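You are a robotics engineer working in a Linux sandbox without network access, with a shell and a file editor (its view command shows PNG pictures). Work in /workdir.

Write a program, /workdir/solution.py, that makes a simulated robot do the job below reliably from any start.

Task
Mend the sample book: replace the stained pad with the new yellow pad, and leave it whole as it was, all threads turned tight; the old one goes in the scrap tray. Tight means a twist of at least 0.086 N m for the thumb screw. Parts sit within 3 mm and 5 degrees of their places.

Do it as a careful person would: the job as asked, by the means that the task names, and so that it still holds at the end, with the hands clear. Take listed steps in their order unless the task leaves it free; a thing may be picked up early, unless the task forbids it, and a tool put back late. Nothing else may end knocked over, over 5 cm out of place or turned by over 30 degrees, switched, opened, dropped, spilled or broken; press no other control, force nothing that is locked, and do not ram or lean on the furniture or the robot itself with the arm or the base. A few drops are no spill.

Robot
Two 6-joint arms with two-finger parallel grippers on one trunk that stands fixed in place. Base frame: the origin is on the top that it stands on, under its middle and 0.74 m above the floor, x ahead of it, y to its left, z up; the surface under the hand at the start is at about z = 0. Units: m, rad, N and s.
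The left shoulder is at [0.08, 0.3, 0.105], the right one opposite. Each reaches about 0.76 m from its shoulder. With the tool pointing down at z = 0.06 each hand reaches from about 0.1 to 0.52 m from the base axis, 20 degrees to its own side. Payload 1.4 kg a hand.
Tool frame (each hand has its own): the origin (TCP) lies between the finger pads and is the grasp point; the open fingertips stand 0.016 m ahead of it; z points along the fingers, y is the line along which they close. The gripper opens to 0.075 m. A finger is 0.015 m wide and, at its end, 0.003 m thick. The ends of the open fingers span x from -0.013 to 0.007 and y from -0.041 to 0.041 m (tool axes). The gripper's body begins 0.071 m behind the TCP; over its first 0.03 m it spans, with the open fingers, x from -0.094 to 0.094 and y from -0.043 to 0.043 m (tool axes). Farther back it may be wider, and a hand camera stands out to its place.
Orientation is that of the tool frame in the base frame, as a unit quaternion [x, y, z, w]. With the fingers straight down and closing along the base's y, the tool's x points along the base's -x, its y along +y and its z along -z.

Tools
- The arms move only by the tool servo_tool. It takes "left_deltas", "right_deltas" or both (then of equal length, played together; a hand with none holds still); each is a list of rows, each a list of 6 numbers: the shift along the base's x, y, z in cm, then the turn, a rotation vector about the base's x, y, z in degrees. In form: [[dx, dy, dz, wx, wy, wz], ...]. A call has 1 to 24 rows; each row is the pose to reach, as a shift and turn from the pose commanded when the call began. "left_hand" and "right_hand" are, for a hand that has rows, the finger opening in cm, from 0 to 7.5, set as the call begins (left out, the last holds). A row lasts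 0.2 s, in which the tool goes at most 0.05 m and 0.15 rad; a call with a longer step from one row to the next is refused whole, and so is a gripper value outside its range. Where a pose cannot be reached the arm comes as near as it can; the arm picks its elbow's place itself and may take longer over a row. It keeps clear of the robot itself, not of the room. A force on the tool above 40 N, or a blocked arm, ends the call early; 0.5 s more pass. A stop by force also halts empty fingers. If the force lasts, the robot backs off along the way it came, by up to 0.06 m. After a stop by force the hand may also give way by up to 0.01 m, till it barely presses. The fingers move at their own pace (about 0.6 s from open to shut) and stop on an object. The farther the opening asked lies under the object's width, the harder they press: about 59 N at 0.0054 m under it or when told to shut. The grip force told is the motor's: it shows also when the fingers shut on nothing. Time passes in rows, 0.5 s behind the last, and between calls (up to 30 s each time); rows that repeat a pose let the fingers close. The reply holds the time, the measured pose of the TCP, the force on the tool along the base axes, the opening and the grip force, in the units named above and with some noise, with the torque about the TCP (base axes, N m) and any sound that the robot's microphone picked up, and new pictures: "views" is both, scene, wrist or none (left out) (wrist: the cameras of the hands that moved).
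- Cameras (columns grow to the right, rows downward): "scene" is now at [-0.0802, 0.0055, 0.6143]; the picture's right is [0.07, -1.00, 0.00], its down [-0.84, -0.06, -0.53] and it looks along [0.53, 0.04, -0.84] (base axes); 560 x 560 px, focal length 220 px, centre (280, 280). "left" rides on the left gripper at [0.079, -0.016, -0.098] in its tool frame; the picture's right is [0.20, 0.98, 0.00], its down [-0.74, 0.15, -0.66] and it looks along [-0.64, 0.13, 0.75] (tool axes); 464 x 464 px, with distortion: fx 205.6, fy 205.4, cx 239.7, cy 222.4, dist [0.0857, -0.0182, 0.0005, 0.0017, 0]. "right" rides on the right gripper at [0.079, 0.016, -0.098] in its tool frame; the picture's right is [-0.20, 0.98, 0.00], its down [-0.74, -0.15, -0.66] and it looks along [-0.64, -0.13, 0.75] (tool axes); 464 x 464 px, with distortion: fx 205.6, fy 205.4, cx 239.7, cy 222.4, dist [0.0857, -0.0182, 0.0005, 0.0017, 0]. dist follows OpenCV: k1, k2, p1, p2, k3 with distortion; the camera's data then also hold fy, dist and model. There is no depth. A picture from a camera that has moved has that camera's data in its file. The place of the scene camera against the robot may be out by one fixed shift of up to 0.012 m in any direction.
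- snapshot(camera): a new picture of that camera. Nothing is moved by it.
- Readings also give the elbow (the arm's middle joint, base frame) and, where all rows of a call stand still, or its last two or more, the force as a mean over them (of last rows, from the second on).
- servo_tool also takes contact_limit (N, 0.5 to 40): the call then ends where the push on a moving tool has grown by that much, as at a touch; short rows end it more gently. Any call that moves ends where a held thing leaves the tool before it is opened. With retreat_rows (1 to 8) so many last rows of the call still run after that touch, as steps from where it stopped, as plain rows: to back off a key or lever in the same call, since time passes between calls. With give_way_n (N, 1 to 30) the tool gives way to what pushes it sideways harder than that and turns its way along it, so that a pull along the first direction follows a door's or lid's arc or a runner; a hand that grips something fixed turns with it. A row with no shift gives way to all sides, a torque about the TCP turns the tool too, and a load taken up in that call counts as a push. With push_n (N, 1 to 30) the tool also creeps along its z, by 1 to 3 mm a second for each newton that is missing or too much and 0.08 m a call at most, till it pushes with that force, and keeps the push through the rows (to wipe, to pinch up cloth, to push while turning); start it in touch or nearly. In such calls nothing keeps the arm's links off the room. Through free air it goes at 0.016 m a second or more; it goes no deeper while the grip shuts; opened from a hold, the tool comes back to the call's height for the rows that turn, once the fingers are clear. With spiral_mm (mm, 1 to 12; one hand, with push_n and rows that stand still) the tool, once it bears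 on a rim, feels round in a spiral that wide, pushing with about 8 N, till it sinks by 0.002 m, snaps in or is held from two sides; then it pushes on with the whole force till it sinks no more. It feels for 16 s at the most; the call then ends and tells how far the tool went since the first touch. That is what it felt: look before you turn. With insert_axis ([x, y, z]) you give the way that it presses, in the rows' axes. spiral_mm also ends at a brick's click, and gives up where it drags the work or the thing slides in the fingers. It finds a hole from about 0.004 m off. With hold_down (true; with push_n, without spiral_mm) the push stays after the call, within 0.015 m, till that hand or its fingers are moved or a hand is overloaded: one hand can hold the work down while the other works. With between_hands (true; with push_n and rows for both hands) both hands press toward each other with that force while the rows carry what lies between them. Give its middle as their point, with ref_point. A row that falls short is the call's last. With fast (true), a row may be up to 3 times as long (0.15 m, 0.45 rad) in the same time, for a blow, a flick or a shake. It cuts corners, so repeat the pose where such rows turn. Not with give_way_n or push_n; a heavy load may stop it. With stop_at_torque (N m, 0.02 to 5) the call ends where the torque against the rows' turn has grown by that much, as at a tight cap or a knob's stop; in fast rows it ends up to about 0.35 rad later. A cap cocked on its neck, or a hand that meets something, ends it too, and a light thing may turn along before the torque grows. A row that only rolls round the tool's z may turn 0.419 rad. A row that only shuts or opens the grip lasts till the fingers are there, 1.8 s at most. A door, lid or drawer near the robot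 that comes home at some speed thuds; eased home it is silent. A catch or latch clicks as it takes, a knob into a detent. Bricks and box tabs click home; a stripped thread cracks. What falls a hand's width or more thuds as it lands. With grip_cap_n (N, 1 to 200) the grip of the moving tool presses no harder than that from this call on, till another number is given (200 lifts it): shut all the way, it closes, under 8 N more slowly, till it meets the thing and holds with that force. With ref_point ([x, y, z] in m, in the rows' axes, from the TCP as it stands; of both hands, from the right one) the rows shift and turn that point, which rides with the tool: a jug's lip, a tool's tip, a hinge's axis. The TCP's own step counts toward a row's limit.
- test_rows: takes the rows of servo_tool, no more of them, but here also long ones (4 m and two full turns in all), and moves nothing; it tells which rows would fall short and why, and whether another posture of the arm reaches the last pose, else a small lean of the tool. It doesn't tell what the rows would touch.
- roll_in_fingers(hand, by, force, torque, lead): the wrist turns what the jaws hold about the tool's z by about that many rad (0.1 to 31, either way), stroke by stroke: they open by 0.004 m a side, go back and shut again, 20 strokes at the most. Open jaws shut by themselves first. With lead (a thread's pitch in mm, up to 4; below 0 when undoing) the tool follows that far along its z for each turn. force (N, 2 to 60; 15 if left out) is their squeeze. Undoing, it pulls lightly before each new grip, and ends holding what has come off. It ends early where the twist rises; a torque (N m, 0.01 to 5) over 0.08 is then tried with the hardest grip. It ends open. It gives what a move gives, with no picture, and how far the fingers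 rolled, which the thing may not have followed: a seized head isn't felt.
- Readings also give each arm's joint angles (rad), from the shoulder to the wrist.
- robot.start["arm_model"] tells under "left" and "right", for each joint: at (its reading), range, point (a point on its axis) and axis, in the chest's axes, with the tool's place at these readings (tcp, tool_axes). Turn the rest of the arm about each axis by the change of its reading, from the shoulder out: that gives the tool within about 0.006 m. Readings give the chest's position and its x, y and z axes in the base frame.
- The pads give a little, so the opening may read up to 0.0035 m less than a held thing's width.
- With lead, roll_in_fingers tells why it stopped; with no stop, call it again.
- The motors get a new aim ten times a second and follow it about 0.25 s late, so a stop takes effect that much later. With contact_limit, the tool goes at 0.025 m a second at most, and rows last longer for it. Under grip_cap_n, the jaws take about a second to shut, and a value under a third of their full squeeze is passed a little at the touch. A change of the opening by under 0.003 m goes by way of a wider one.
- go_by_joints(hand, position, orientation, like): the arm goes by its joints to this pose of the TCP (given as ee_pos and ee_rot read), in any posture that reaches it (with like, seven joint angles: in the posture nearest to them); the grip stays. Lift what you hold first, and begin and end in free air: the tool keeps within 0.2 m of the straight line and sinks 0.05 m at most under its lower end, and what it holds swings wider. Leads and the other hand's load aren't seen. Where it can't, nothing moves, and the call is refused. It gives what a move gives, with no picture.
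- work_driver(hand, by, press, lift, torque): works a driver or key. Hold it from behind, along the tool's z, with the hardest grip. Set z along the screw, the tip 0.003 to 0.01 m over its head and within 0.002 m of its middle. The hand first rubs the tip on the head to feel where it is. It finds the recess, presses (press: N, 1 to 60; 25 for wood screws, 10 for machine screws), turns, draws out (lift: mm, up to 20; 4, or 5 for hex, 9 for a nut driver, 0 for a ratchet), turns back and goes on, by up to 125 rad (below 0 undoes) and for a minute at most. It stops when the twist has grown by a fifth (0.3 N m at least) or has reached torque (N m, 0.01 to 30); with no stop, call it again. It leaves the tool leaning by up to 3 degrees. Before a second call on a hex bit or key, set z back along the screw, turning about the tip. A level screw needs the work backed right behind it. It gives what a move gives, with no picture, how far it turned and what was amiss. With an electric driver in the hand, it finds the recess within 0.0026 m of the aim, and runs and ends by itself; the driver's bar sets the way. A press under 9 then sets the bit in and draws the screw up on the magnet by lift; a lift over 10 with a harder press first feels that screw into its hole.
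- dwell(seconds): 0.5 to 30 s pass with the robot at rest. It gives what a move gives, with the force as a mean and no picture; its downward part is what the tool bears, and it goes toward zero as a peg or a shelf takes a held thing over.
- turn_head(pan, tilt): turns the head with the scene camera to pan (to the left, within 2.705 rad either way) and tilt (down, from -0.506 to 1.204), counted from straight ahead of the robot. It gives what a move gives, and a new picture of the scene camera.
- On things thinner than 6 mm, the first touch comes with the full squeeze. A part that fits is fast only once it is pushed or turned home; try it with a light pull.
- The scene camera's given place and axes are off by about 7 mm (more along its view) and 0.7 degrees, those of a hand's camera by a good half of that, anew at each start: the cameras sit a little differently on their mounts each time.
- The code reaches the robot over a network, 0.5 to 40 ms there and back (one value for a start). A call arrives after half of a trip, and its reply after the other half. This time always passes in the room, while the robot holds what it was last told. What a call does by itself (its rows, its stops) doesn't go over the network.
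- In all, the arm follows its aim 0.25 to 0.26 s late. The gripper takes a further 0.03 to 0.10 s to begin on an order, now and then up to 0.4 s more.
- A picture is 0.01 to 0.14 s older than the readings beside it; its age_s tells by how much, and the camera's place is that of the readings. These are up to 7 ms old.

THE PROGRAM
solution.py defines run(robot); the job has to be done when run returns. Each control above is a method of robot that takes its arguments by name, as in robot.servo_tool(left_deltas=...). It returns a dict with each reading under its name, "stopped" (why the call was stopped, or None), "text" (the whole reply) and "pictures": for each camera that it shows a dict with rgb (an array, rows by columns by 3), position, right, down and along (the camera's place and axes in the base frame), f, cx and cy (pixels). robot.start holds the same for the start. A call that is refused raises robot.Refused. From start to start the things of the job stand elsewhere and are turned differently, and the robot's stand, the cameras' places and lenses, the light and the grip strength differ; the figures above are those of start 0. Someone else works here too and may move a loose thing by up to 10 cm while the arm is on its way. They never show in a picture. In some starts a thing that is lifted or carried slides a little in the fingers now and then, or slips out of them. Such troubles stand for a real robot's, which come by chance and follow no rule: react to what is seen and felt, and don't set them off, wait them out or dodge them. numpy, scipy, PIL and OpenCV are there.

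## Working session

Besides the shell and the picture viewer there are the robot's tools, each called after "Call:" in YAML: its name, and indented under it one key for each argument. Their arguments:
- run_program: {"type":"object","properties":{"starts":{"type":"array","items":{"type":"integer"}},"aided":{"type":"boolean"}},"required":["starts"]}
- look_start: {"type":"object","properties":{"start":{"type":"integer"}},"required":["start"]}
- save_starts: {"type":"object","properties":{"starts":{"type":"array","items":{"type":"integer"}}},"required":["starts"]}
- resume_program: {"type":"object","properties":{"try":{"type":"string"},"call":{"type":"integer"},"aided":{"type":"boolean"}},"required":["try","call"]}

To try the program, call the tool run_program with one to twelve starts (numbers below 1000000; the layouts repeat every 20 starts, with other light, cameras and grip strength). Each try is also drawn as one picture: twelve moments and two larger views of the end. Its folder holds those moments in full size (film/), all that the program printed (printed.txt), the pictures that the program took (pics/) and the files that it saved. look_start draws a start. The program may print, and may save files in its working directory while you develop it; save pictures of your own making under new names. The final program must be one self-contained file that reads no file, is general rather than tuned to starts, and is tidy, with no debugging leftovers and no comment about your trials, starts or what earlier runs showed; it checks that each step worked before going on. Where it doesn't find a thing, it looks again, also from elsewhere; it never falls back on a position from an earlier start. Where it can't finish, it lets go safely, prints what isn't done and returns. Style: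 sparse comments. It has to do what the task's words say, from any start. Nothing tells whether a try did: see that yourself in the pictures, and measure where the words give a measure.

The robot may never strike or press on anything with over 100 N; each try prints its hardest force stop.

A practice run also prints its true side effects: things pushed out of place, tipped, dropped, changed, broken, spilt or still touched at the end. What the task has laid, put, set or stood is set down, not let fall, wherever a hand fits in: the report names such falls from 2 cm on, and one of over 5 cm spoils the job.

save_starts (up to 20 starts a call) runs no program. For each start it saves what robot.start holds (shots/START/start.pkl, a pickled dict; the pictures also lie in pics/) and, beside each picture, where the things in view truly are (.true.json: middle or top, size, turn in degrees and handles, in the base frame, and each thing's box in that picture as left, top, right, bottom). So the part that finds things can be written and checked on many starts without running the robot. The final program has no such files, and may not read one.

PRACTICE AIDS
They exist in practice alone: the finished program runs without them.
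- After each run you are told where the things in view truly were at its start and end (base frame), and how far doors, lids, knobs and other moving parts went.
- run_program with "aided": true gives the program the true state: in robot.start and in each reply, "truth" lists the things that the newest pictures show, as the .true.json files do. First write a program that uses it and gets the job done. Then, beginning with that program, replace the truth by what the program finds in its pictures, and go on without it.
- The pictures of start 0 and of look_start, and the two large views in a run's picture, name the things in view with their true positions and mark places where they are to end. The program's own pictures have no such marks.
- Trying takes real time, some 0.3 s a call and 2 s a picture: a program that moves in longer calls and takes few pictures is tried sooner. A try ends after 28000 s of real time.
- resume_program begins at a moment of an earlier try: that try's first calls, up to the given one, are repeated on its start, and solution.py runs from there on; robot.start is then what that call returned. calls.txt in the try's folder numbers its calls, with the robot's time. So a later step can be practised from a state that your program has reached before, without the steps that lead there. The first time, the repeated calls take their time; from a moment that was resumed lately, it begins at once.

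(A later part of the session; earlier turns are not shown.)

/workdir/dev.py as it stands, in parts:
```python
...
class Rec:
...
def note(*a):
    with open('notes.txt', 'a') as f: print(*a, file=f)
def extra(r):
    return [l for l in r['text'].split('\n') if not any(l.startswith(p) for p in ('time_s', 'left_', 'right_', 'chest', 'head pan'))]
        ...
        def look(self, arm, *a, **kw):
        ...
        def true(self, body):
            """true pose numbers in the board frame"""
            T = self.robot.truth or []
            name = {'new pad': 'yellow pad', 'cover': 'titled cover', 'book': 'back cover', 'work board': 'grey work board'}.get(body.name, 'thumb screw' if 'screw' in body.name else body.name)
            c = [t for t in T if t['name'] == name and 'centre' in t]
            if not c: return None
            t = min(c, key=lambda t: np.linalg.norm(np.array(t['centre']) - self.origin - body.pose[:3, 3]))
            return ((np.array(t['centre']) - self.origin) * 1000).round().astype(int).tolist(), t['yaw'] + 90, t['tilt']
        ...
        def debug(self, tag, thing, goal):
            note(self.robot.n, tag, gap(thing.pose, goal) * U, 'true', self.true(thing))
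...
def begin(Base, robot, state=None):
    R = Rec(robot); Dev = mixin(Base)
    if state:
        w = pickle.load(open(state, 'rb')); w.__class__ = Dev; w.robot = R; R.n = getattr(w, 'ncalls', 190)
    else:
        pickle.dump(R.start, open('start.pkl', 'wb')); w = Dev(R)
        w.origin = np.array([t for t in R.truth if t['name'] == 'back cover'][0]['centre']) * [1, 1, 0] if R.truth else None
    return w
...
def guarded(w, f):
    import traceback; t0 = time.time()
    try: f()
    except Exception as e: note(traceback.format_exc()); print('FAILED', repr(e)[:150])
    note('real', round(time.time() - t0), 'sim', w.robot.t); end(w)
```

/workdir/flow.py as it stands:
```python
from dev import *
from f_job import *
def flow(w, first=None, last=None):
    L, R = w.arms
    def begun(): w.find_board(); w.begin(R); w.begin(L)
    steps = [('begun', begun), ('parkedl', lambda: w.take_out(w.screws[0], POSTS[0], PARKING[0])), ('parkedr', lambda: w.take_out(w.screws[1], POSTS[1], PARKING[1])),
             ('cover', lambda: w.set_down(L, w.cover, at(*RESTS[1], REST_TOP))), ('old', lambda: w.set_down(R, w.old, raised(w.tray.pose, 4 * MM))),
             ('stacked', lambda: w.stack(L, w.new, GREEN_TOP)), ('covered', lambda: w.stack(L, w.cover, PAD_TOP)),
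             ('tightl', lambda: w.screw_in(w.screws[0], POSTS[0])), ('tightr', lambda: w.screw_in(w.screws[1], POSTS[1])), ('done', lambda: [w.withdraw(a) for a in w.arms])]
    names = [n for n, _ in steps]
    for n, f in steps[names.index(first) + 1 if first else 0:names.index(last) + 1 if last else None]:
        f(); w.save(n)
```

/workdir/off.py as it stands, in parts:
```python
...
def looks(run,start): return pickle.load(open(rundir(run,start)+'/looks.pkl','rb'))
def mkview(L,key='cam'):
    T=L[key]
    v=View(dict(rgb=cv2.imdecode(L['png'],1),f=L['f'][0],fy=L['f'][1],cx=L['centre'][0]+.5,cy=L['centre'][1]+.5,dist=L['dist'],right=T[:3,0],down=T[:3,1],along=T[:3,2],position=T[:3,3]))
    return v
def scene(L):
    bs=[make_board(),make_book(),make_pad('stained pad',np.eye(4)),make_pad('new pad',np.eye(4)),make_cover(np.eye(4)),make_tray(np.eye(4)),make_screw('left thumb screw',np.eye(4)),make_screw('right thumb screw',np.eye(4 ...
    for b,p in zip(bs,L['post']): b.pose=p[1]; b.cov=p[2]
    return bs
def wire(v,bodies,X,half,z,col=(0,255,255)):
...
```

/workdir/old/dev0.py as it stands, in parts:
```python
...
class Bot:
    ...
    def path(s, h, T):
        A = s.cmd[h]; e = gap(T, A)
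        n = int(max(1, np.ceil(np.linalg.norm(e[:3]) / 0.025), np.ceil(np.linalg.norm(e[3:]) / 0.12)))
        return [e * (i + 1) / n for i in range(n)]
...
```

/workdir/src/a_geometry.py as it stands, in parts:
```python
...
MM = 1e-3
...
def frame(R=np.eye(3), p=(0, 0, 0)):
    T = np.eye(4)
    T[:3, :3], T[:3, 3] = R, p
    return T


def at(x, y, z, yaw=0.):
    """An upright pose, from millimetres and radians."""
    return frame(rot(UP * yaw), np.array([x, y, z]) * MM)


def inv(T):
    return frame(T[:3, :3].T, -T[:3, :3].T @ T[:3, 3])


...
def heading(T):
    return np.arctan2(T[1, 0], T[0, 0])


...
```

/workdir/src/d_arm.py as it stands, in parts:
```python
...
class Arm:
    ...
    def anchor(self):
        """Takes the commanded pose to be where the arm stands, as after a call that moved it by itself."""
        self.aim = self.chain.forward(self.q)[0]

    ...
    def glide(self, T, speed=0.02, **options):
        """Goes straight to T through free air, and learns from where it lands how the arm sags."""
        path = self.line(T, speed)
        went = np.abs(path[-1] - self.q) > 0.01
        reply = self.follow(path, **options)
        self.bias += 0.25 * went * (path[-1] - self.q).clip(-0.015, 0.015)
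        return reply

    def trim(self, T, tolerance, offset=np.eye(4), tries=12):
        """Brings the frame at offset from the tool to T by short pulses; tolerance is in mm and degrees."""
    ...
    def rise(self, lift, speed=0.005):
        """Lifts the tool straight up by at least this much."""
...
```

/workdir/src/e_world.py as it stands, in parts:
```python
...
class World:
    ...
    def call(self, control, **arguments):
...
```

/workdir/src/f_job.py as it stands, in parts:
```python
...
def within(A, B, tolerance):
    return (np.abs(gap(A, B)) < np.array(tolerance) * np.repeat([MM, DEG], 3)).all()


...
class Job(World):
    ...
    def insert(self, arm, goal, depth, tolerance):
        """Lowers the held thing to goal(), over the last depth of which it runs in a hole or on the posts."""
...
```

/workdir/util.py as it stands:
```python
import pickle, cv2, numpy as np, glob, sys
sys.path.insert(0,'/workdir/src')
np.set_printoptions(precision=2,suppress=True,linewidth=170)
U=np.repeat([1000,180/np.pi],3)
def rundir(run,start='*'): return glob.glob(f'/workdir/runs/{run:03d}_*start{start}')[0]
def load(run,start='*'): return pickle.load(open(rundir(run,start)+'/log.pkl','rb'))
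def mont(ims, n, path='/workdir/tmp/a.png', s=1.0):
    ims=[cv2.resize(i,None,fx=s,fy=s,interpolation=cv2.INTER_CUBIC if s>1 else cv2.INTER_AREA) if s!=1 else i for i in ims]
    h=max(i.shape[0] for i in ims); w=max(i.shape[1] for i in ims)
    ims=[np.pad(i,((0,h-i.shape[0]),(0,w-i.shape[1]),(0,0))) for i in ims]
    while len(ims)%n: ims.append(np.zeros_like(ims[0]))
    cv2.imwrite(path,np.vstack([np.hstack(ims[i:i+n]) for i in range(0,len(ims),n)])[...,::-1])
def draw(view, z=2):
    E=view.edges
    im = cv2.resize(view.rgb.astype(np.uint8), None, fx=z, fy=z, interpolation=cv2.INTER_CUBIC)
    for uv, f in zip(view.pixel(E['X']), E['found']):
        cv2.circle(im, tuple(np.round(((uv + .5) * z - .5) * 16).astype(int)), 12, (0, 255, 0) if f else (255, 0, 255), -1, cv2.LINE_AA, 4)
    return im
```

```bash
cd /workdir && grep -A22 'CHECKPOINT covered' runs/017_start13/notes.txt | cut -c1-220; echo; for s in 1 2 6 7 10; do echo == $s; grep -E 'above|pressed| down' runs/017_start$s/notes.txt | awk '$1>280' | grep -v '(\[1[01][0-9]' | grep -v ', -\?22[0-9],'| cut -c1-90 | head -34; done
```

```text
393 CHECKPOINT covered t=645
398 look l [108.4  23.1  61.9] jump [-0.2 -0.6  0.4 -0.1 -0.  -0. ] book [-0.  -0.8 -0.  -0. ] w0 work:352/0.90 book:222/0.50 new :78/0.81 cove:137/0.91 left:33/0.61 righ:48/0.40
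400 look l [105.3  25.6  40.8] jump [-0.2 -0.3 -0.2 -0.   0.1 -0.1] book [-0.  -0.8 -0.   0. ] w2 work:344/0.85 book:235/0.43 new :82/0.99 cove:125/1.00 left:38/0.79 righ:57/0.54
406 look l [110.6  27.5  44.8] jump [ 1.5  1.7  0.2 -0.  -0.   0.3] book [-0.  -0.8 -0.   0. ] w0 work:345/0.82 book:232/0.47 new :79/0.99 cove:112/0.99 left:37/0.70 righ:57/0.39
411 look l [108.8  25.8  45.2] jump [-0.2 -0.6 -0.  -0.  -0.  -0.1] book [-0.1 -0.8 -0.   0. ] w0 work:342/0.87 book:231/0.48 new :83/0.99 cove:120/1.00 left:37/0.73 righ:55/0.47
413 look l [108.8  25.7  45.2] jump [-0.1 -0.   0.1 -0.  -0.  -0.1] book [-0.1 -0.8 -0.   0. ] w2 work:344/0.88 book:234/0.46 new :81/1.00 cove:120/1.00 left:16/0.81 righ:55/0.42
413 gripped [108.93  26.64  23.76   0.26   0.09  -0.03] true ([109, 25, 27], 162.0, 0)
421 CHECKPOINT overl t=704
422 look l [16.4 54.9 79.3] jump [ 0.4 -0.2 -0.1 -0.  -0.  -0.1] book [-0.2 -0.8 -0.   0.1] w0 work:450/0.84 book:180/0.67 stai:78/0.28 cove:79/0.70 scra:72/0.14 left:17/0.00 righ:37/0.49
425 look l [15.6 53.6 79. ] jump [-0.3 -0.4 -0.  -0.1  0.1 -0. ] book [-0.2 -0.8 -0.   0.1] w0 work:446/0.86 book:178/0.69 stai:78/0.24 cove:80/0.69 scra:72/0.14 left:18/0.06 righ:36/0.56
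427 look l [15.9 54.  79.1] jump [-0.  0.  0.  0. -0.  0.] book [-0.2 -0.8 -0.   0.1] w0 work:453/0.87 book:181/0.69 stai:82/0.26 cove:79/0.67 scra:73/0.15 left:16/0.00 righ:38/0.47
427 above [ 0.32 -0.32  6.47  0.3   0.41  0.37] true ([16, 54, 57], -71.0, 0)
428 pressed [-0.01 -0.26  5.06  0.4   0.56  0.35] true ([16, 54, 56], -71.0, 0)
429 look l [15.9 54.1 78.7] jump [ 0.3  0.1  1.  -0.1 -0.1  0. ] book [-0.4 -0.8 -0.   0.2] w0 work:444/0.86 book:180/0.71 stai:77/0.31 cove:77/0.68 scra:73/0.16 left:19/0.05 righ:37/0.51
429 above [ 0.52 -0.26  6.01  0.35  0.44  0.27] true ([16, 54, 56], -71.0, 0)
430 pressed [ 0.7  -0.27  5.96  0.4   0.4   0.28] true ([16, 54, 56], -71.0, 0)
431 look l [16.  54.1 78.7] jump [-0.  -0.   0.1 -0.   0.  -0. ] book [-0.4 -0.8 -0.   0.3] w0 work:437/0.84 book:178/0.72 stai:77/0.36 cove:78/0.69 scra:73/0.15 left:19/0.05 righ:38/0.50
444 look l [16.5 53.4 78.7] jump [-0.   0.2 -1.   0.1  0.1  0. ] book [-0.4 -0.8 -0.   0.3] w0 work:443/0.86 book:175/0.70 stai:75/0.36 cove:74/0.70 scra:72/0.17 left:17/0.00 righ:36/0.53
457 look l [15.1 52.3 78.9] jump [-0.4 -0.4 -0.  -0.   0.  -0.1] book [-0.4 -0.8 -0.   0.3] w0 work:432/0.87 book:183/0.68 stai:76/0.29 cove:77/0.65 scra:72/0.15 left:17/0.00 righ:36/0.56
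463 look l [16.8 54.2 79.2] jump [ 0.8  0.9 -0.   0.  -0.   0.2] book [-0.4 -0.8 -0.   0.3] w0 work:437/0.85 book:173/0.69 stai:76/0.33 cove:75/0.69 scra:74/0.19 left:19/0.00 righ:38/0.53
466 look l [15.7 53.2 79.1] jump [-0.3 -0.3 -0.  -0.   0.  -0. ] book [-0.4 -0.8 -0.   0.3] w0 work:436/0.84 book:177/0.72 stai:77/0.30 cove:75/0.69 scra:74/0.16 left:18/0.00 righ:37/0.49
466 above [ 0.13 -1.13  6.47  0.32  1.05  1.32] true ([15, 53, 57], -70.0, 1)
467 pressed [ 0.13 -1.15  5.08  0.43  1.18  1.32] true ([16, 53, 56], -70.0, 1)

== 1
370 above [ 0.47 -0.26 14.99  0.31  0.09 -0.12] true ([1, -1, 53], 0.0, 0)
371 pressed [-0.67  0.96  5.65  1.39  1.04 -0.13] true ([0, 0, 44], 0.0, 2)
373 down [-0.47  0.89  0.44 -0.37  0.02 -0.25] true ([0, 0, 38], 0.0, 0)
431 above [ 0.45 -0.22  5.59 -0.33 -0.08 -0.07] true ([1, -1, 50], 0.0, 0)
432 pressed [-0.04  0.23  0.4   0.21  0.5  -0.13] true ([1, -1, 46], 0.0, 1)
433 down [ 0.07  0.77  0.97  0.08  0.45 -0.09] true ([1, -1, 46], 0.0, 1)
484 above [ 0.68 -0.63  6.72 -0.06  0.66  0.55] true ([15, 53, 61], -71.0, 1)
485 pressed [-0.   -0.38  1.45  0.57  1.27  0.56] true ([14, 54, 56], -71.0, 2)
486 down [0.21 0.02 1.69 0.55 1.26 0.63] true ([14, 54, 56], -71.0, 2)
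494 above [ 0.08 -0.32  6.27  0.32  0.85  0.86] true ([14, 53, 61], -70.0, 1)
495 pressed [-0.46  0.9   1.1   0.97  1.52  0.95] true ([14, 54, 56], -70.0, 2)
496 down [-0.38  0.09  1.72  0.86  1.41  0.8 ] true ([14, 54, 56], -70.0, 2)
504 above [ 0.29 -0.69  6.6   0.28  0.79  1.08] true ([14, 53, 61], -70.0, 1)
505 pressed [-0.42 -0.07  1.27  0.85  1.48  1.05] true ([14, 54, 56], -70.0, 2)
506 down [-0.29 -0.17  1.69  0.84  1.39  1.03] true ([14, 54, 56], -70.0, 2)
516 above [0.94 0.16 6.08 0.8  0.89 2.18] true ([15, 54, 61], -69.0, 2)
517 pressed [0.23 0.86 0.99 1.36 1.59 2.19] true ([15, 54, 56], -69.0, 2)
518 down [0.57 0.59 1.7  1.32 1.47 2.11] true ([15, 54, 56], -69.0, 2)
533 above [-0.26 -0.32  7.58  0.72  0.95  2.09] true ([14, 53, 62], -69.0, 1)
534 pressed [-1.67  0.44  1.23  1.53  1.79  2.04] true ([13, 54, 56], -69.0, 2)
535 down [-0.84  0.33  1.75  1.42  1.63  2.25] true ([13, 54, 56], -69.0, 2)
543 above [ 0.99 -0.99  6.14  0.56  1.2   2.44] true ([15, 53, 61], -69.0, 1)
544 pressed [ 0.28 -0.52  1.04  1.21  1.92  2.46] true ([15, 53, 56], -69.0, 2)
545 down [ 0.47 -0.57  1.71  1.18  1.82  2.39] true ([15, 53, 56], -69.0, 2)
555 above [0.11 0.45 5.55 0.71 1.15 2.58] true ([14, 54, 60], -69.0, 1)
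556 pressed [-0.42  0.69  1.48  1.16  1.64  2.58] true ([14, 54, 56], -69.0, 2)
557 down [-0.29  0.83  1.75  1.16  1.59  2.58] true ([14, 54, 56], -69.0, 2)
570 above [ 0.03 -1.6   6.33  0.95  1.15  2.27] true ([14, 52, 61], -69.0, 2)
571 pressed [-0.74 -0.96  1.38  1.55  1.8   2.29] true ([14, 52, 56], -70.0, 2)
572 down [-0.39 -1.16  1.77  1.49  1.7   2.2 ] true ([14, 52, 56], -70.0, 2)
580 above [1.2  0.21 6.77 0.98 1.28 3.01] true ([15, 54, 61], -69.0, 2)
581 pressed [ 0.67  1.39 -0.76  1.97  2.13  3.04] true ([16, 54, 54], -69.0, 1)
582 down [ 2.17  1.42 -0.51  1.85  2.04  2.64] true ([16, 54, 54], -69.0, 1)
== 2
364 above [ 0.03 -0.32 14.87  0.15 -0.16 -0.05] true ([1, -2, 53], 0.0, 0)
365 pressed [-1.2   0.66  5.32  1.22  0.85 -0.06] true ([0, -1, 43], 0.0, 1)
367 down [-0.9   0.83  0.8  -0.05  0.5  -0.06] true ([0, -1, 39], 0.0, 0)
400 above [ 0.19 -0.45  6.1   0.02  0.09  0.11] true ([1, -2, 51], 0.0, 0)
401 pressed [-0.25  0.21  2.62  0.45  0.46  0.12] true ([1, -2, 48], 0.0, 0)
416 above [ 0.1  -0.63  6.12  0.11  0.04 -0.03] true ([1, -3, 51], 0.0, 0)
417 pressed [-0.31 -0.31  2.53  0.51  0.4  -0.03] true ([1, -2, 48], 0.0, 0)
430 above [ 0.42 -0.69  6.55 -0.11  0.1   0.09] true ([1, -3, 51], 0.0, 0)
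431 pressed [ 0.18 -0.03  2.35  0.34  0.57  0.13] true ([1, -2, 48], 0.0, 0)
444 above [0.3  0.36 6.59 0.07 0.13 0.02] true ([1, -2, 51], 0.0, 0)
445 pressed [-0.68  0.95  0.73  0.76  0.72 -0.01] true ([1, -1, 46], 0.0, 1)
446 down [-0.21  0.57  1.09  0.74  0.63  0.05] true ([1, -1, 46], 0.0, 1)
467 above [-0.13 -0.54  6.33  0.47  0.46  0.04] true ([1, -3, 51], 0.0, 0)
468 pressed [-0.4  -0.12  2.73  0.86  0.77  0.04] true ([1, -2, 48], 0.0, 1)
491 above [ 0.82 -0.94  5.65  0.25  0.16 -0.02] true ([2, -3, 51], 0.0, 0)
492 pressed [ 0.43 -0.72  2.39  0.59  0.47 -0.02] true ([2, -3, 48], 0.0, 0)
512 above [-0.2   0.45  6.01  0.18  0.24  0.06] true ([1, -1, 51], 0.0, 0)
513 pressed [-0.86  1.25  0.4   0.79  0.88  0.09] true ([0, -1, 46], 0.0, 1)
514 down [-0.61  1.04  0.8   0.54  0.73  0.06] true ([0, -1, 46], 0.0, 1)
560 above [ 0.12 -0.46  7.54  0.12  0.67  0.84] true ([15, 53, 61], -58.0, 1)
561 pressed [-0.35  0.32  2.16  0.71  1.36  0.9 ] true ([15, 54, 56], -58.0, 2)
563 above [ 0.33 -0.58  5.05  0.4   1.    0.84] true ([16, 54, 59], -58.0, 1)
564 pressed [ 0.22 -0.21  1.65  0.75  1.35  0.88] true ([15, 54, 56], -58.0, 2)
565 down [ 0.03 -0.31  2.09  0.73  1.33  0.89] true ([15, 54, 56], -58.0, 2)
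567 above [ 0.45 -0.69  5.14  0.37  0.98  0.88] true ([16, 53, 59], -58.0, 1)
568 pressed [ 0.07  0.08 -0.26  1.06  1.57  0.88] true ([16, 54, 54], -58.0, 0)
569 down [0.63 0.1  0.22 1.06 1.45 0.84] true ([16, 54, 54], -58.0, 0)
== 6
343 above [ 0.06 -0.56 15.5  -0.07 -0.12 -0.07] true ([0, -2, 53], 0.0, 1)
344 pressed [-0.6  -0.57 12.01  0.39  0.37 -0.14] true ([0, -2, 50], 0.0, 0)
349 above [ 0.12 -0.63 14.74  0.28  0.01  0.01] true ([0, -2, 52], 0.0, 0)
350 pressed [-0.19 -0.2  11.68  0.62  0.33  0.08] true ([0, -2, 50], 0.0, 0)
354 above [ 0.12 -0.76 14.73  0.29 -0.01  0.05] true ([0, -2, 52], 0.0, 0)
355 pressed [-0.42 -0.73 11.36  0.57  0.39  0.05] true ([0, -2, 50], 0.0, 0)
363 above [ 0.4  -0.08 13.87  0.42  0.07 -0.12] true ([0, -2, 51], 0.0, 0)
364 pressed [-0.12  0.24  8.91  0.96  0.63 -0.13] true ([0, -1, 48], 0.0, 3)
366 down [ 0.42  0.62  7.33  4.81 -0.34 -0.49] true ([0, -1, 45], 0.0, 5)
384 above [-0.29 -0.85 15.06  0.31  0.24  0.12] true ([-1, -2, 53], 0.0, 0)
385 pressed [-0.44 -0.73 11.13  0.65  0.61  0.13] true ([-1, -2, 50], 0.0, 1)
419 above [ 0.68 -1.16 14.43 -0.31  0.19 -0.1 ] true ([0, -2, 53], 0.0, 0)
420 pressed [ 0.07 -1.13 11.16 -0.06  0.62 -0.14] true ([0, -2, 50], 0.0, 1)
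464 above [-0.31 -0.14 14.36 -0.47  0.04 -0.05] true ([-1, -1, 53], 0.0, 0)
465 pressed [-1.31  0.81  2.74  0.68  1.38 -0.  ] true ([-1, 0, 41], 0.0, 2)
467 down [-0.67  1.62  0.29 -0.45  0.56  0.03] true ([-1, 0, 39], 0.0, 1)
500 above [ 0.01 -0.35  6.12 -0.06  0.03 -0.02] true ([0, -2, 51], 0.0, 0)
501 pressed [-0.45  0.02  2.11  0.4   0.47 -0.01] true ([-1, -2, 48], 0.0, 1)
514 above [ 0.2  -0.38  6.54 -0.08 -0.3   0.02] true ([0, -2, 52], 0.0, 0)
515 pressed [-0.37 -0.12  2.5   0.44  0.19 -0.04] true ([-1, -2, 48], 0.0, 1)
524 above [ 0.15 -0.46  6.92 -0.21 -0.38  0.01] true ([0, -3, 52], 0.0, 0)
525 pressed [-0.42  0.07  1.95  0.37  0.19  0.01] true ([-1, -2, 48], 0.0, 1)
533 above [ 0.6  -0.25  6.79 -0.26 -0.38 -0.14] true ([0, -2, 52], 0.0, 0)
534 pressed [-0.02  0.32  1.87  0.32  0.25 -0.13] true ([0, -2, 48], 0.0, 1)
545 above [-0.63 -0.52  5.84 -0.15 -0.1   0.02] true ([-1, -3, 51], 0.0, 0)
546 pressed [-1.32  0.32  2.29  0.43  0.48  0.03] true ([-1, -2, 48], 0.0, 1)
554 above [ 1.02 -0.91  5.77 -0.46 -0.48 -0.12] true ([1, -3, 51], 0.0, 0)
555 pressed [ 0.18 -0.39  1.9   0.03  0.1  -0.11] true ([0, -3, 48], 0.0, 0)
556 down [ 0.65 -0.93  2.73 -0.   -0.14 -0.06] true ([0, -3, 48], 0.0, 0)
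566 above [ 0.07  0.38  6.56  0.09 -0.47  0.1 ] true ([0, -2, 52], 0.0, 0)
567 pressed [-0.77  1.05  0.43  0.79  0.26  0.09] true ([-1, -1, 46], 0.0, 1)
568 down [-0.53  0.83  0.86  0.6   0.2   0.13] true ([-1, -1, 46], 0.0, 1)
605 above [ 0.78 -0.11  5.52  0.02  0.5   0.15] true ([16, 54, 60], -68.0, 0)
606 pressed [ 0.04  0.46 -0.91  0.67  1.37  0.16] true ([15, 54, 54], -68.0, 1)
== 7
345 above [ 0.22 -0.4  15.02  0.39  0.28  0.03] true ([0, -2, 52], 0.0, 0)
346 pressed [-0.19 -0.58 12.53  0.88  1.03  0.03] true ([0, -2, 50], 0.0, 1)
354 above [ 0.37 -0.42 14.86  0.31  0.49 -0.16] true ([0, -2, 52], 0.0, 0)
355 pressed [-0.09 -0.32 12.07  0.88  1.25 -0.18] true ([0, -2, 50], 0.0, 1)
365 above [ 0.58 -1.12 15.37  0.38  0.55  0.02] true ([0, -3, 53], 0.0, 0)
366 pressed [ 0.45 -1.02 12.27  0.88  1.15 -0.  ] true ([0, -2, 50], 0.0, 1)
374 above [ 0.62  0.14 15.66  0.52  0.78  0.02] true ([1, -1, 53], 0.0, 0)
375 pressed [-1.25  1.4   4.04  1.85  2.52  0.05] true ([-1, 0, 41], 0.0, 2)
377 down [-0.97  1.48  0.77 -0.2   0.57 -0.19] true ([-1, 0, 38], 0.0, 0)
410 above [ 0.19 -0.41  5.99 -0.5  -0.73  0.05] true ([0, -2, 51], 0.0, 1)
411 pressed [-0.84  0.55 -0.33  0.23  0.3   0.1 ] true ([-1, -1, 45], 0.0, 0)
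412 down [-0.64  0.07  0.31 -0.28  0.12  0.02] true ([-1, -1, 45], 0.0, 0)
456 above [ 0.32 -0.55  5.76 -0.19 -0.13 -0.19] true ([14, 53, 59], -40.0, 1)
457 pressed [ 0.31  0.13 -0.23  0.5   0.71 -0.23] true ([15, 54, 54], -40.0, 1)
458 down [ 0.85  0.79  0.17  0.55  0.54 -0.31] true ([15, 54, 54], -40.0, 1)
== 10
362 above [-0.15 -0.67 15.5   0.1   0.14 -0.09] true ([0, -2, 54], 0.0, 0)
363 pressed [-0.78  0.41  3.54  1.36  1.11 -0.06] true ([0, 0, 42], 0.0, 2)
365 down [-0.27 -0.12  0.47  0.09  0.08 -0.13] true ([0, -1, 39], 0.0, 0)
400 above [ 0.12 -0.09  6.43  0.13  0.17 -0.03] true ([0, -1, 51], 0.0, 0)
401 pressed [-0.15  0.32  0.65  0.76  0.54  0.02] true ([0, -1, 46], 0.0, 1)
402 down [-0.34  0.37  1.11  0.72  0.5  -0.02] true ([0, -1, 46], 0.0, 1)
404 above [ 0.49 -0.63  7.9   0.39  0.37 -0.03] true ([1, -2, 53], 0.0, 1)
405 pressed [ 0.1  -0.13  2.53  1.17  0.83  0.03] true ([0, -2, 48], 0.0, 1)
411 above [ 0.21 -0.55  7.79 -0.18  0.36  0.08] true ([0, -2, 53], 0.0, 0)
412 pressed [-0.23  0.23  0.36  0.64  1.01  0.1 ] true ([0, -1, 46], 0.0, 1)
413 down [-0.2   0.22  0.86  0.39  1.    0.07] true ([0, -1, 46], 0.0, 1)
452 above [ 0.51 -0.63  6.38  0.47  0.48  0.76] true ([15, 53, 61], -70.0, 0)
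453 pressed [ 0.27  0.01 -0.18  1.39  0.97  0.68] true ([15, 54, 54], -70.0, 0)
454 down [0.64 0.41 0.01 1.31 0.99 0.58] true ([15, 54, 54], -70.0, 0)
```

```bash
cd /workdir && cat > tmp/v.py <<'E'
import sys; sys.path.insert(0,'/workdir')
from off import *
ims=[]
for a in sys.argv[1:]:
    run,start,n=map(int,a.split(':'))
    LK=looks(run,start); L=min(LK,key=lambda L:abs(L['n']-n)); v=mkview(L); bs=scene(L)
    X=L['tool'][:3,3]*1000-[0,0,18]
    b=[b for b in bs if b.name==L['held']] or [min(bs[6:],key=lambda b:np.linalg.norm(b.pose[:3,3]*1000-X))]
    ims.append(wire(v,b,X,44,5)); print(L['n'],L['held'],(inv(L['tool'])@b[0].pose)[:3,3]*1000,L['truth'][bs.index(b[0])],b[0].pose[:3,3]*1000)
mont(ims,4)
E
python3 tmp/v.py 17:13:411 17:13:413 17:13:422 17:13:755 17:1:440 17:1:484 17:1:486 17:1:582 17:4:351 17:4:369 17:2:560 17:7:456
```

```text
411 None [-0.66  0.39 21.39] ([109, 25, 27], 162.0, 0) [108.72  26.42  23.76]
413 None [-1.02  0.38 21.47] ([109, 25, 27], 162.0, 0) [108.93  26.64  23.76]
422 left thumb screw [-1.    0.   21.45] ([16, 55, 57], -72.0, 0) [15.48 54.91 57.85]
755 left thumb screw [-0.79  0.   21.49] ([17, 53, 56], -70.0, 0) [16.45 53.24 57.23]
440 None [-25.93 107.43  52.84] ([110, -25, 27], 152.0, 0) [107.97 -23.74  22.35]
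484 left thumb screw [ 0.9   0.02 22.73] ([15, 53, 61], -71.0, 1) [16.03 53.91 57.92]
486 left thumb screw [ 0.9   0.02 22.74] ([14, 54, 56], -71.0, 2) [15.53 54.38 52.89]
582 left thumb screw [ 0.59 -0.   22.7 ] ([16, 54, 54], -69.0, 1) [16.42 55.15 50.69]
351 None [ 0.25  0.63 21.75] ([109, 25, 27], 154.0, 0) [109.11  26.19  23.46]
369 left thumb screw [ 0.42  0.01 21.75] ([16, 54, 61], -59.0, 1) [15.03 53.98 57.66]
560 left thumb screw [-0.42  0.03 21.39] ([15, 53, 61], -58.0, 1) [15.42 53.39 58.74]
456 left thumb screw [ 0.08 -0.   20.18] ([14, 53, 59], -40.0, 1) [14.18 53.59 56.96]
```

View /workdir/tmp/a.png

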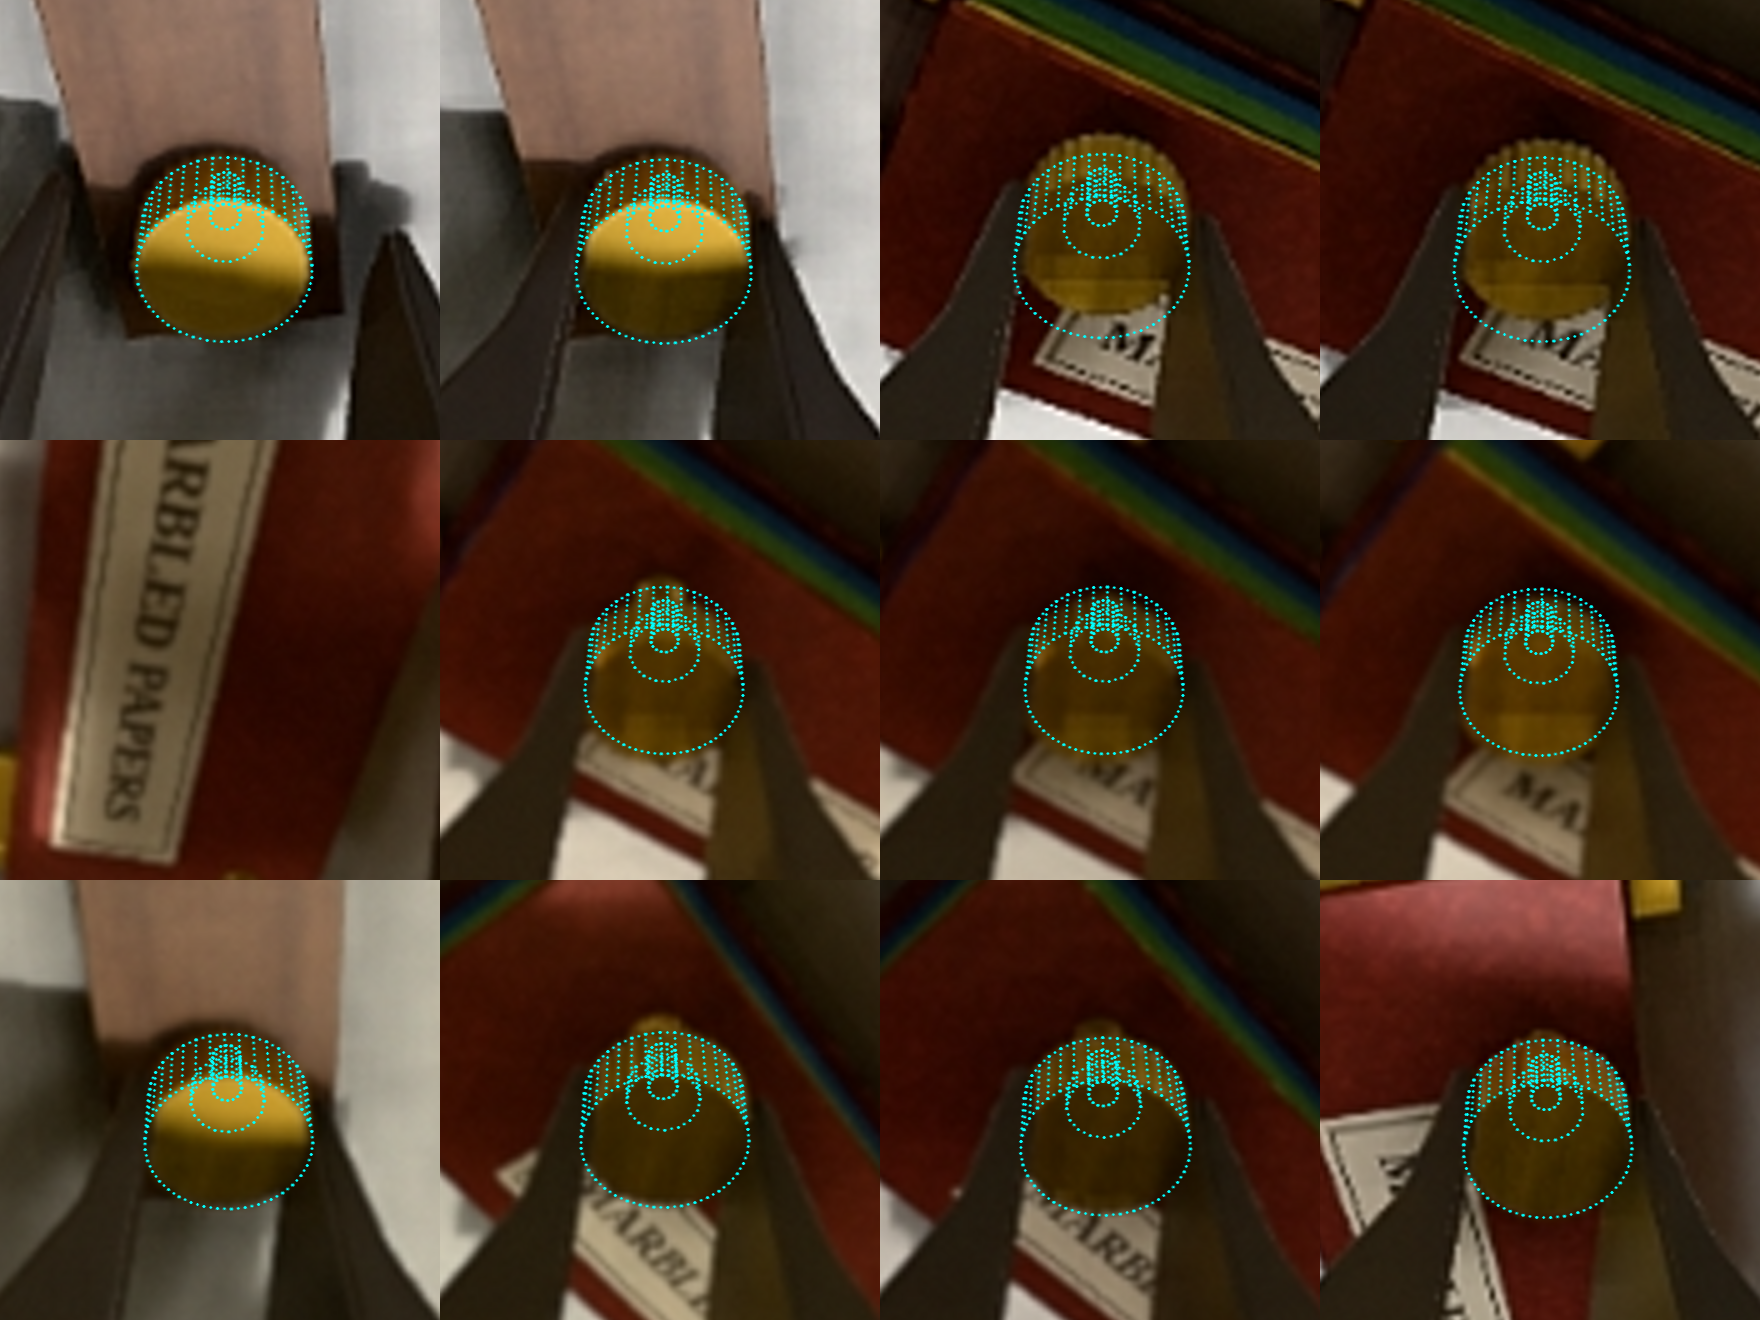

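```bash
cd /workdir && grep -E 'CHECKPOINT over' runs/017_start{1,6}/notes.txt; cat >> dev.py <<'E'
def resume(Base, robot, *specs):
    """specs: (run, start, tag); takes the one whose time matches"""
    import re
    def t(s): return [float(l.split('t=')[1]) for l in open(rundir(*s[:2]) + '/notes.txt') if f'CHECKPOINT {s[2]} ' in l][-1]
    s = min(specs, key=lambda s: abs(t(s) - robot.start['time_s']))
    w = begin(Base, robot, rundir(*s[:2]) + f'/state_{s[2]}.pkl'); note('resumed', s)
    return w, s[2]
E
cat > solution.py <<'E'
import sys; sys.path.insert(0, '/workdir')
from flow import *
def run(robot):
    w, tag = resume(Job, robot, (17, 1, 'overl'), (17, 6, 'overc'), (17, 6, 'overn'))
    a = w.left; thing = a.held
    def go():
        if tag == 'overl':
            seat = at(15, 55, 51.2, heading(thing.pose)); depth = 2.8 * MM; tol = (0.4, 0.4, 1.5, 1.5, 1.5, 5)
        else:
            h = 43 if tag == 'overc' else 34; seat = at(0, 0, h); depth = (46 - h) * MM; tol = (0.4, 0.4, 1.5, 1.5, 1.5, 0.3)
        for dx, dy, push, sp in ((1.5, 0, 5, 4), (0, -1.5, 5, 4), (-1.5, 0, 3, 4), (0, 2, 3, 4), (2.5, 1, 3, 6), (-1, -1, 3, 2), (0, 0, 3, 3), (-2, -2, 3, 6)):
            for _ in range(2):
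                w.look(a); above = frame(p=[dx * MM, dy * MM, depth + 3 * MM]) @ w.book.pose @ seat
                if not within(above, thing.pose, (4, 4, 4, 4, 4, 20)): a.glide(above @ inv(a.grip), 0.004)
                a.trim(above, tol, a.grip, tries=6)
            w.look(a); w.debug(f'above {dx} {dy} push {push} sp {sp}', thing, w.book.pose @ seat); t0 = w.robot.t
            r = w.call('servo_tool', left_deltas=[[0] * 6] * 2, push_n=push, spiral_mm=sp); a.anchor()
            note(extra(r), r['stopped'], r['left_ft_force'], 'took', w.robot.t - t0); w.debug('after', thing, w.book.pose @ seat)
            w.jostled = True; w.look(a); w.debug('seen', thing, w.book.pose @ seat); note('book', w.true(w.book), 'board', w.true(w.board))
            a.rise((w.book.pose @ seat)[2, 3] + depth + 4 * MM - thing.pose[2, 3], 0.003); w.jostled = True
    guarded(w, go)
E
```

```text
runs/017_start1/notes.txt:353 CHECKPOINT overn t=583
runs/017_start1/notes.txt:397 CHECKPOINT overc t=644
runs/017_start1/notes.txt:481 CHECKPOINT overl t=756
runs/017_start6/notes.txt:333 CHECKPOINT overn t=554
runs/017_start6/notes.txt:489 CHECKPOINT overc t=729
runs/017_start6/notes.txt:601 CHECKPOINT overl t=882
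```

Call:
resume_program:
  try: "017_start1"
  call: 481
  aided: true

```text
start 1: the program ran to its end; ended at 816 s after 28 calls; force stops 0; side effects: samples screw0 is still touched; picture: runs/018_start1/film.png
truly, at the start (base frame, m): blue pad middle [0.332, 0.023, 0.02], turned -90.0 degrees; green pad middle [0.332, 0.023, 0.029], turned -90.0 degrees; yellow pad middle [0.272, 0.248, 0.025], turned -90.0 degrees; titled cover middle [0.332, 0.023, 0.045], turned -90.0 degrees; thumb screw middle [0.347, 0.078, 0.049], turned -90.0 degrees; thumb screw middle [0.347, -0.032, 0.049], turned -90.0 degrees; stained pad middle [0.332, 0.023, 0.038], turned -90.0 degrees; scrap tray top [0.277, -0.202, 0.016], turned -90.0 degrees; scrap tray middle [0.277, -0.202, 0.023], turned -90.0 degrees; grey work board middle [0.357, 0.023, 0.012], turned -90.0 degrees; back cover middle [0.332, 0.023, 0.029], turned -90.0 degrees; leaflet middle [0.634, 0.02, 0.133], turned -87.0 degrees; blue paste cloth middle [0.282, -0.62, 0.027], its own corners [[0.344, -0.62, 0.015], [0.302, -0.696, 0.006], [0.351, -0.654, 0.006], [0.242, -0.529, 0.001]], 20% lying open; rag tray middle [0.387, -0.632, 0.007], turned -90.0 degrees; yellow duster middle [0.514, -0.643, 0.024], its own corners [[0.421, -0.615, 0.007], [0.455, -0.665, 0.006], [0.565, -0.721, 0.006], [0.52, -0.542, 0.016]], 25% lying open
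truly, at the end (base frame, m): blue pad middle [0.331, 0.022, 0.02], turned -90.0 degrees; green pad middle [0.331, 0.022, 0.029], turned -90.0 degrees; yellow pad middle [0.331, 0.022, 0.038], turned -90.0 degrees; titled cover middle [0.332, 0.021, 0.045], turned -91.0 degrees; thumb screw middle [0.349, 0.074, 0.053], turned -167.0 degrees; thumb screw middle [0.442, -0.002, 0.027], turned 62.0 degrees; stained pad middle [0.278, -0.202, 0.021], turned -90.0 degrees; scrap tray top [0.277, -0.202, 0.016], turned -90.0 degrees; back cover middle [0.331, 0.022, 0.029], turned -90.0 degrees; grey work board middle [0.357, 0.023, 0.012], turned -90.0 degrees; scrap tray middle [0.277, -0.202, 0.023], turned -90.0 degrees; leaflet middle [0.634, 0.02, 0.133], turned -87.0 degrees; blue paste cloth middle [0.282, -0.62, 0.027], its own corners [[0.344, -0.62, 0.015], [0.302, -0.696, 0.006], [0.351, -0.654, 0.006], [0.242, -0.529, 0.001]], 20% lying open; rag tray middle [0.387, -0.632, 0.007], turned -90.0 degrees; yellow duster middle [0.514, -0.643, 0.024], its own corners [[0.421, -0.615, 0.007], [0.455, -0.665, 0.006], [0.565, -0.721, 0.006], [0.52, -0.542, 0.016]], 25% lying open
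FAILED Trouble('the left arm cannot reach its goal')
```

Call:
resume_program:
  try: "017_start6"
  call: 489
  aided: true

```text
start 6: the program ran to its end; ended at 1027 s after 165 calls; force stops 0; side effects: samples yellow is still touched; samples front is still touched; picture: runs/019_start6/film.png
truly, at the start (base frame, m): blue pad middle [0.332, 0.073, 0.02], turned -90.0 degrees; green pad middle [0.332, 0.073, 0.029], turned -90.0 degrees; yellow pad middle [0.272, 0.298, 0.025], turned -90.0 degrees; titled cover middle [0.332, 0.073, 0.045], turned -90.0 degrees; thumb screw middle [0.347, 0.128, 0.049], turned -90.0 degrees; thumb screw middle [0.347, 0.018, 0.049], turned -90.0 degrees; stained pad middle [0.332, 0.073, 0.038], turned -90.0 degrees; scrap tray top [0.277, -0.152, 0.016], turned -90.0 degrees; scrap tray middle [0.277, -0.152, 0.023], turned -90.0 degrees; grey work board middle [0.357, 0.073, 0.012], turned -90.0 degrees; back cover middle [0.332, 0.073, 0.029], turned -90.0 degrees; leaflet middle [0.645, 0.097, 0.133], turned -89.0 degrees; rag tray middle [0.387, -0.582, 0.007], turned -90.0 degrees; blue paste cloth middle [0.282, -0.57, 0.027], its own corners [[0.344, -0.57, 0.015], [0.302, -0.646, 0.006], [0.351, -0.604, 0.006], [0.242, -0.479, 0.001]], 20% lying open; yellow duster middle [0.514, -0.593, 0.024], its own corners [[0.421, -0.565, 0.007], [0.455, -0.615, 0.006], [0.565, -0.671, 0.006], [0.52, -0.492, 0.016]], 25% lying open
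truly, at the end (base frame, m): blue pad middle [0.332, 0.072, 0.021], turned -90.0 degrees; green pad middle [0.332, 0.072, 0.03], turned -90.0 degrees; yellow pad middle [0.331, 0.073, 0.039], turned -90.0 degrees; titled cover middle [0.328, 0.078, 0.048], turned -93.0 degrees; thumb screw middle [0.441, 0.097, 0.027], turned 64.0 degrees; thumb screw middle [0.441, 0.049, 0.027], turned 51.0 degrees; stained pad middle [0.28, -0.153, 0.021], turned -90.0 degrees; scrap tray top [0.277, -0.152, 0.016], turned -90.0 degrees; back cover middle [0.332, 0.073, 0.029], turned -90.0 degrees; grey work board middle [0.357, 0.073, 0.012], turned -90.0 degrees; scrap tray middle [0.277, -0.152, 0.023], turned -90.0 degrees; blue paste cloth middle [0.282, -0.57, 0.027], its own corners [[0.344, -0.57, 0.015], [0.302, -0.646, 0.006], [0.351, -0.604, 0.006], [0.242, -0.479, 0.001]], 20% lying open; rag tray middle [0.387, -0.582, 0.007], turned -90.0 degrees; leaflet middle [0.645, 0.097, 0.133], turned -89.0 degrees; yellow duster middle [0.514, -0.593, 0.024], its own corners [[0.421, -0.565, 0.007], [0.455, -0.615, 0.006], [0.565, -0.671, 0.006], [0.52, -0.492, 0.016]], 25% lying open
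```

```bash
cd /workdir; ls runs | tail -4; for d in runs/018* runs/019*; do grep -v ' look ' $d/notes.txt | cut -c1-330; done
```

```text
017_start6
017_start7
018_start1
019_start6
resumed (17, 1, 'overl')
486 above 1.5 0 push 5 sp 4 [ 1.73 -0.13  4.92  0.    0.78  0.1 ] true ([16, 54, 59], -70.0, 1)
["left joints allow a turn about the tool's z of: [0.0, -4.189]", 'the left tool went since the first touch: [-0.0004, -0.0007, -0.003]'] None [0.8, -1.6, 7.0] took 18.799999999999955
487 after [ 4.65 -2.68 -2.48 -1.4  -3.23  0.53] true ([19, 51, 53], -70.0, 3)
488 seen [ 4.76 -2.56 -1.46 -1.34 -3.44  0.48] true ([19, 51, 53], -70.0, 3)
book ([1, -1, 29], 0.0, 0) board ([25, 0, 12], 0.0, 0)
507 above 0 -1.5 push 5 sp 4 [ 0.36 -2.5   4.26 -3.31 -3.36 -5.58] true ([14, 51, 59], -76.0, 5)
['left hand out of reach, approached as far as the arm can: row 2 (row 2: joint 6 at its end (1 is at the shoulder); short by 0.0 m and 0.0 rad)', "left joints allow a turn about the tool's z of: [0.0, -4.189]", 'the left tool went since the first touch: [-0.0009, 0.0, -0.0011]'] None [-3.0, 2.1, 7.0] took 18.0
508 after [ 4.21 -1.33 -2.15 -3.28 -5.87 -5.64] true ([17, 51, 53], -77.0, 7)
509 seen [ 3.7  -2.33 -1.57 -3.38 -5.83 -5.55] true ([17, 51, 53], -77.0, 7)
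book ([-1, -1, 29], 0.0, 0) board ([25, 0, 12], 0.0, 0)
Traceback (most recent call last):
  File "/workdir/dev.py", line 70, in guarded
    try: f()
         ~^^
  File "solution.py", line 20, in go
    a.rise((w.book.pose @ seat)[2, 3] + depth + 4 * MM - thing.pose[2, 3], 0.003); w.jostled = True
    ~~~~~~^^^^^^^^^^^^^^^^^^^^^^^^^^^^^^^^^^^^^^^^^^^^^^^^^^^^^^^^^^^^^^^^^^^^^^^
  File "/workdir/src/d_arm.py", line 217, in rise
    self.glide(goal, speed)
    ~~~~~~~~~~^^^^^^^^^^^^^
  File "/workdir/src/d_arm.py", line 175, in glide
    path = self.line(T, speed)
  File "/workdir/src/d_arm.py", line 164, in line
    start, end = self.tool, self.eased(T)
                            ~~~~~~~~~~^^^
  File "/workdir/src/d_arm.py", line 132, in eased
    raise Trouble(f'the {self.name} arm cannot reach its goal')
d_arm.Trouble: the left arm cannot reach its goal

real 85 sim 815.8
resumed (17, 6, 'overc')
500 above 1.5 0 push 5 sp 4 [ 1.44  0.06  5.48 -0.29 -0.07  0.03] true ([1, -2, 50], 0.0, 0)
["left joints allow a turn about the tool's z of: [1.222, -2.967]", 'the left tool went since the first touch: [-0.0005, 0.0001, 0.0002]'] None [4.1, -3.8, 9.9] took 18.399999999999977
501 after [ 1.9  -2.15  2.49 -0.43 -1.26  0.1 ] true ([2, -3, 49], 0.0, 1)
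502 seen [ 2.44 -1.15  3.22 -0.57 -1.43  0.1 ] true ([2, -3, 49], 0.0, 1)
book ([-1, -1, 29], 0.0, 0) board ([25, 0, 12], 0.0, 0)
521 above 0 -1.5 push 5 sp 4 [-2.54 -5.11  1.83 -0.15 -2.86 -0.37] true ([-3, -7, 47], 0.0, 2)
["left joints allow a turn about the tool's z of: [1.222, -2.967]", 'the left tool went since the first touch: [-0.0002, -0.0004, -0.0007]'] None [3.3, -3.7, 6.8] took 17.100000000000023
522 after [-1.56 -4.51  0.54 -0.02 -4.39  0.18] true ([-3, -7, 47], 0.0, 4)
523 seen [-2.22 -7.17  1.29 -0.15 -4.62  0.01] true ([-3, -7, 47], 0.0, 4)
book ([0, -1, 29], 0.0, 0) board ([25, 0, 12], 0.0, 0)
543 above -1.5 0 push 3 sp 4 [-4.1   2.13  4.98 -1.04 -0.53 -0.43] true ([-5, 2, 50], 0.0, 1)
["left joints allow a turn about the tool's z of: [1.222, -2.967]", 'the left tool went since the first touch: [0.0005, -0.0012, -0.0008]'] None [3.5, -0.8, 9.5] took 17.100000000000023
544 after [-4.82 -0.55  3.98 -0.48 -1.45 -0.23] true ([-4, 1, 49], 0.0, 1)
545 seen [-3.6   1.46  4.24 -0.56 -1.54 -0.01] true ([-4, 1, 49], 0.0, 1)
book ([0, -1, 29], 0.0, 0) board ([25, 0, 12], 0.0, 0)
563 above 0 2 push 3 sp 4 [-3.71 -2.07  4.34 -1.73 -2.57 -0.48] true ([-4, -2, 50], 0.0, 3)
["left joints allow a turn about the tool's z of: [1.222, -2.967]", 'the left tool went since the first touch: [0.0006, -0.0007, 0.0001]'] None [-0.6, 3.5, 5.1] took 17.09999999999991
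564 after [-3.56 -3.27  3.87 -1.78 -2.27 -0.14] true ([-4, -3, 50], 0.0, 2)
565 seen [-3.2  -2.84  4.33 -0.82 -2.4   0.03] true ([-4, -3, 50], 0.0, 2)
book ([0, -1, 29], 0.0, 0) board ([25, 0, 12], 0.0, 0)
584 above 2.5 1 push 3 sp 6 [ 1.44 -1.83  2.77 -0.07 -0.   -0.26] true ([1, -3, 48], 0.0, 1)
["left joints allow a turn about the tool's z of: [1.222, -2.967]", 'the left tool went since the first touch: [0.0005, 0.0033, -0.003]'] None [-6.2, 2.8, 1.7] took 17.100000000000023
585 after [ 2.04  1.69 -0.67 -1.19  0.16  0.16] true ([1, 0, 45], 0.0, 1)
586 seen [ 2.04  1.38 -0.06 -0.01  0.1   0.1 ] true ([1, 0, 45], 0.0, 1)
book ([1, 0, 29], 0.0, 0) board ([25, 0, 12], 0.0, 0)
607 above -1 -1 push 3 sp 2 [ 2.36  2.69  4.53 -0.73  0.94  0.2 ] true ([2, 2, 50], 0.0, 2)
["left joints allow a turn about the tool's z of: [1.222, -2.967]", 'the left tool went since the first touch: [-0.0001, -0.0005, -0.0009]'] None [1.6, -0.4, 6.9] took 17.90000000000009
608 after [ 2.29  0.53  2.55 -0.8   0.31  0.45] true ([3, 1, 48], 1.0, 1)
609 seen [ 3.    1.56  2.68 -0.03  0.25  0.64] true ([3, 1, 48], 1.0, 1)
book ([1, 0, 29], 0.0, 0) board ([25, 0, 12], 0.0, 0)
628 above 0 0 push 3 sp 3 [-2.01  1.11  2.94 -0.29 -1.04 -0.08] true ([-3, 1, 48], 0.0, 0)
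["left joints allow a turn about the tool's z of: [1.222, -2.967]", 'the left tool went since the first touch: [0.0, 0.0001, -0.0006]'] None [-2.6, -0.7, 3.3] took 18.0
629 after [-1.24  2.24  1.88 -0.66 -2.1  -0.12] true ([-2, 1, 47], 0.0, 2)
630 seen [-1.96  1.73  2.01 -0.07 -2.11 -0.28] true ([-2, 1, 47], 0.0, 2)
book ([1, 0, 29], 0.0, 0) board ([25, 0, 12], 0.0, 0)
648 above -2 -2 push 3 sp 6 [-2.41  4.35  6.78  1.14  0.92  0.12] true ([-3, 4, 52], 0.0, 2)
["left joints allow a turn about the tool's z of: [1.222, -2.967]", 'the left tool went since the first touch: [-0.0001, -0.0017, -0.0045]'] None [2.9, -3.8, 7.0] took 18.100000000000023
649 after [-1.7   3.38  2.67  0.12 -0.45  0.26] true ([-2, 2, 48], 0.0, 0)
650 seen [-2.05  2.64  2.58 -0.02 -0.49  0.16] true ([-2, 2, 48], 0.0, 0)
book ([1, -1, 29], 0.0, 0) board ([25, 0, 12], 0.0, 0)
real 426 sim 1027.0
```

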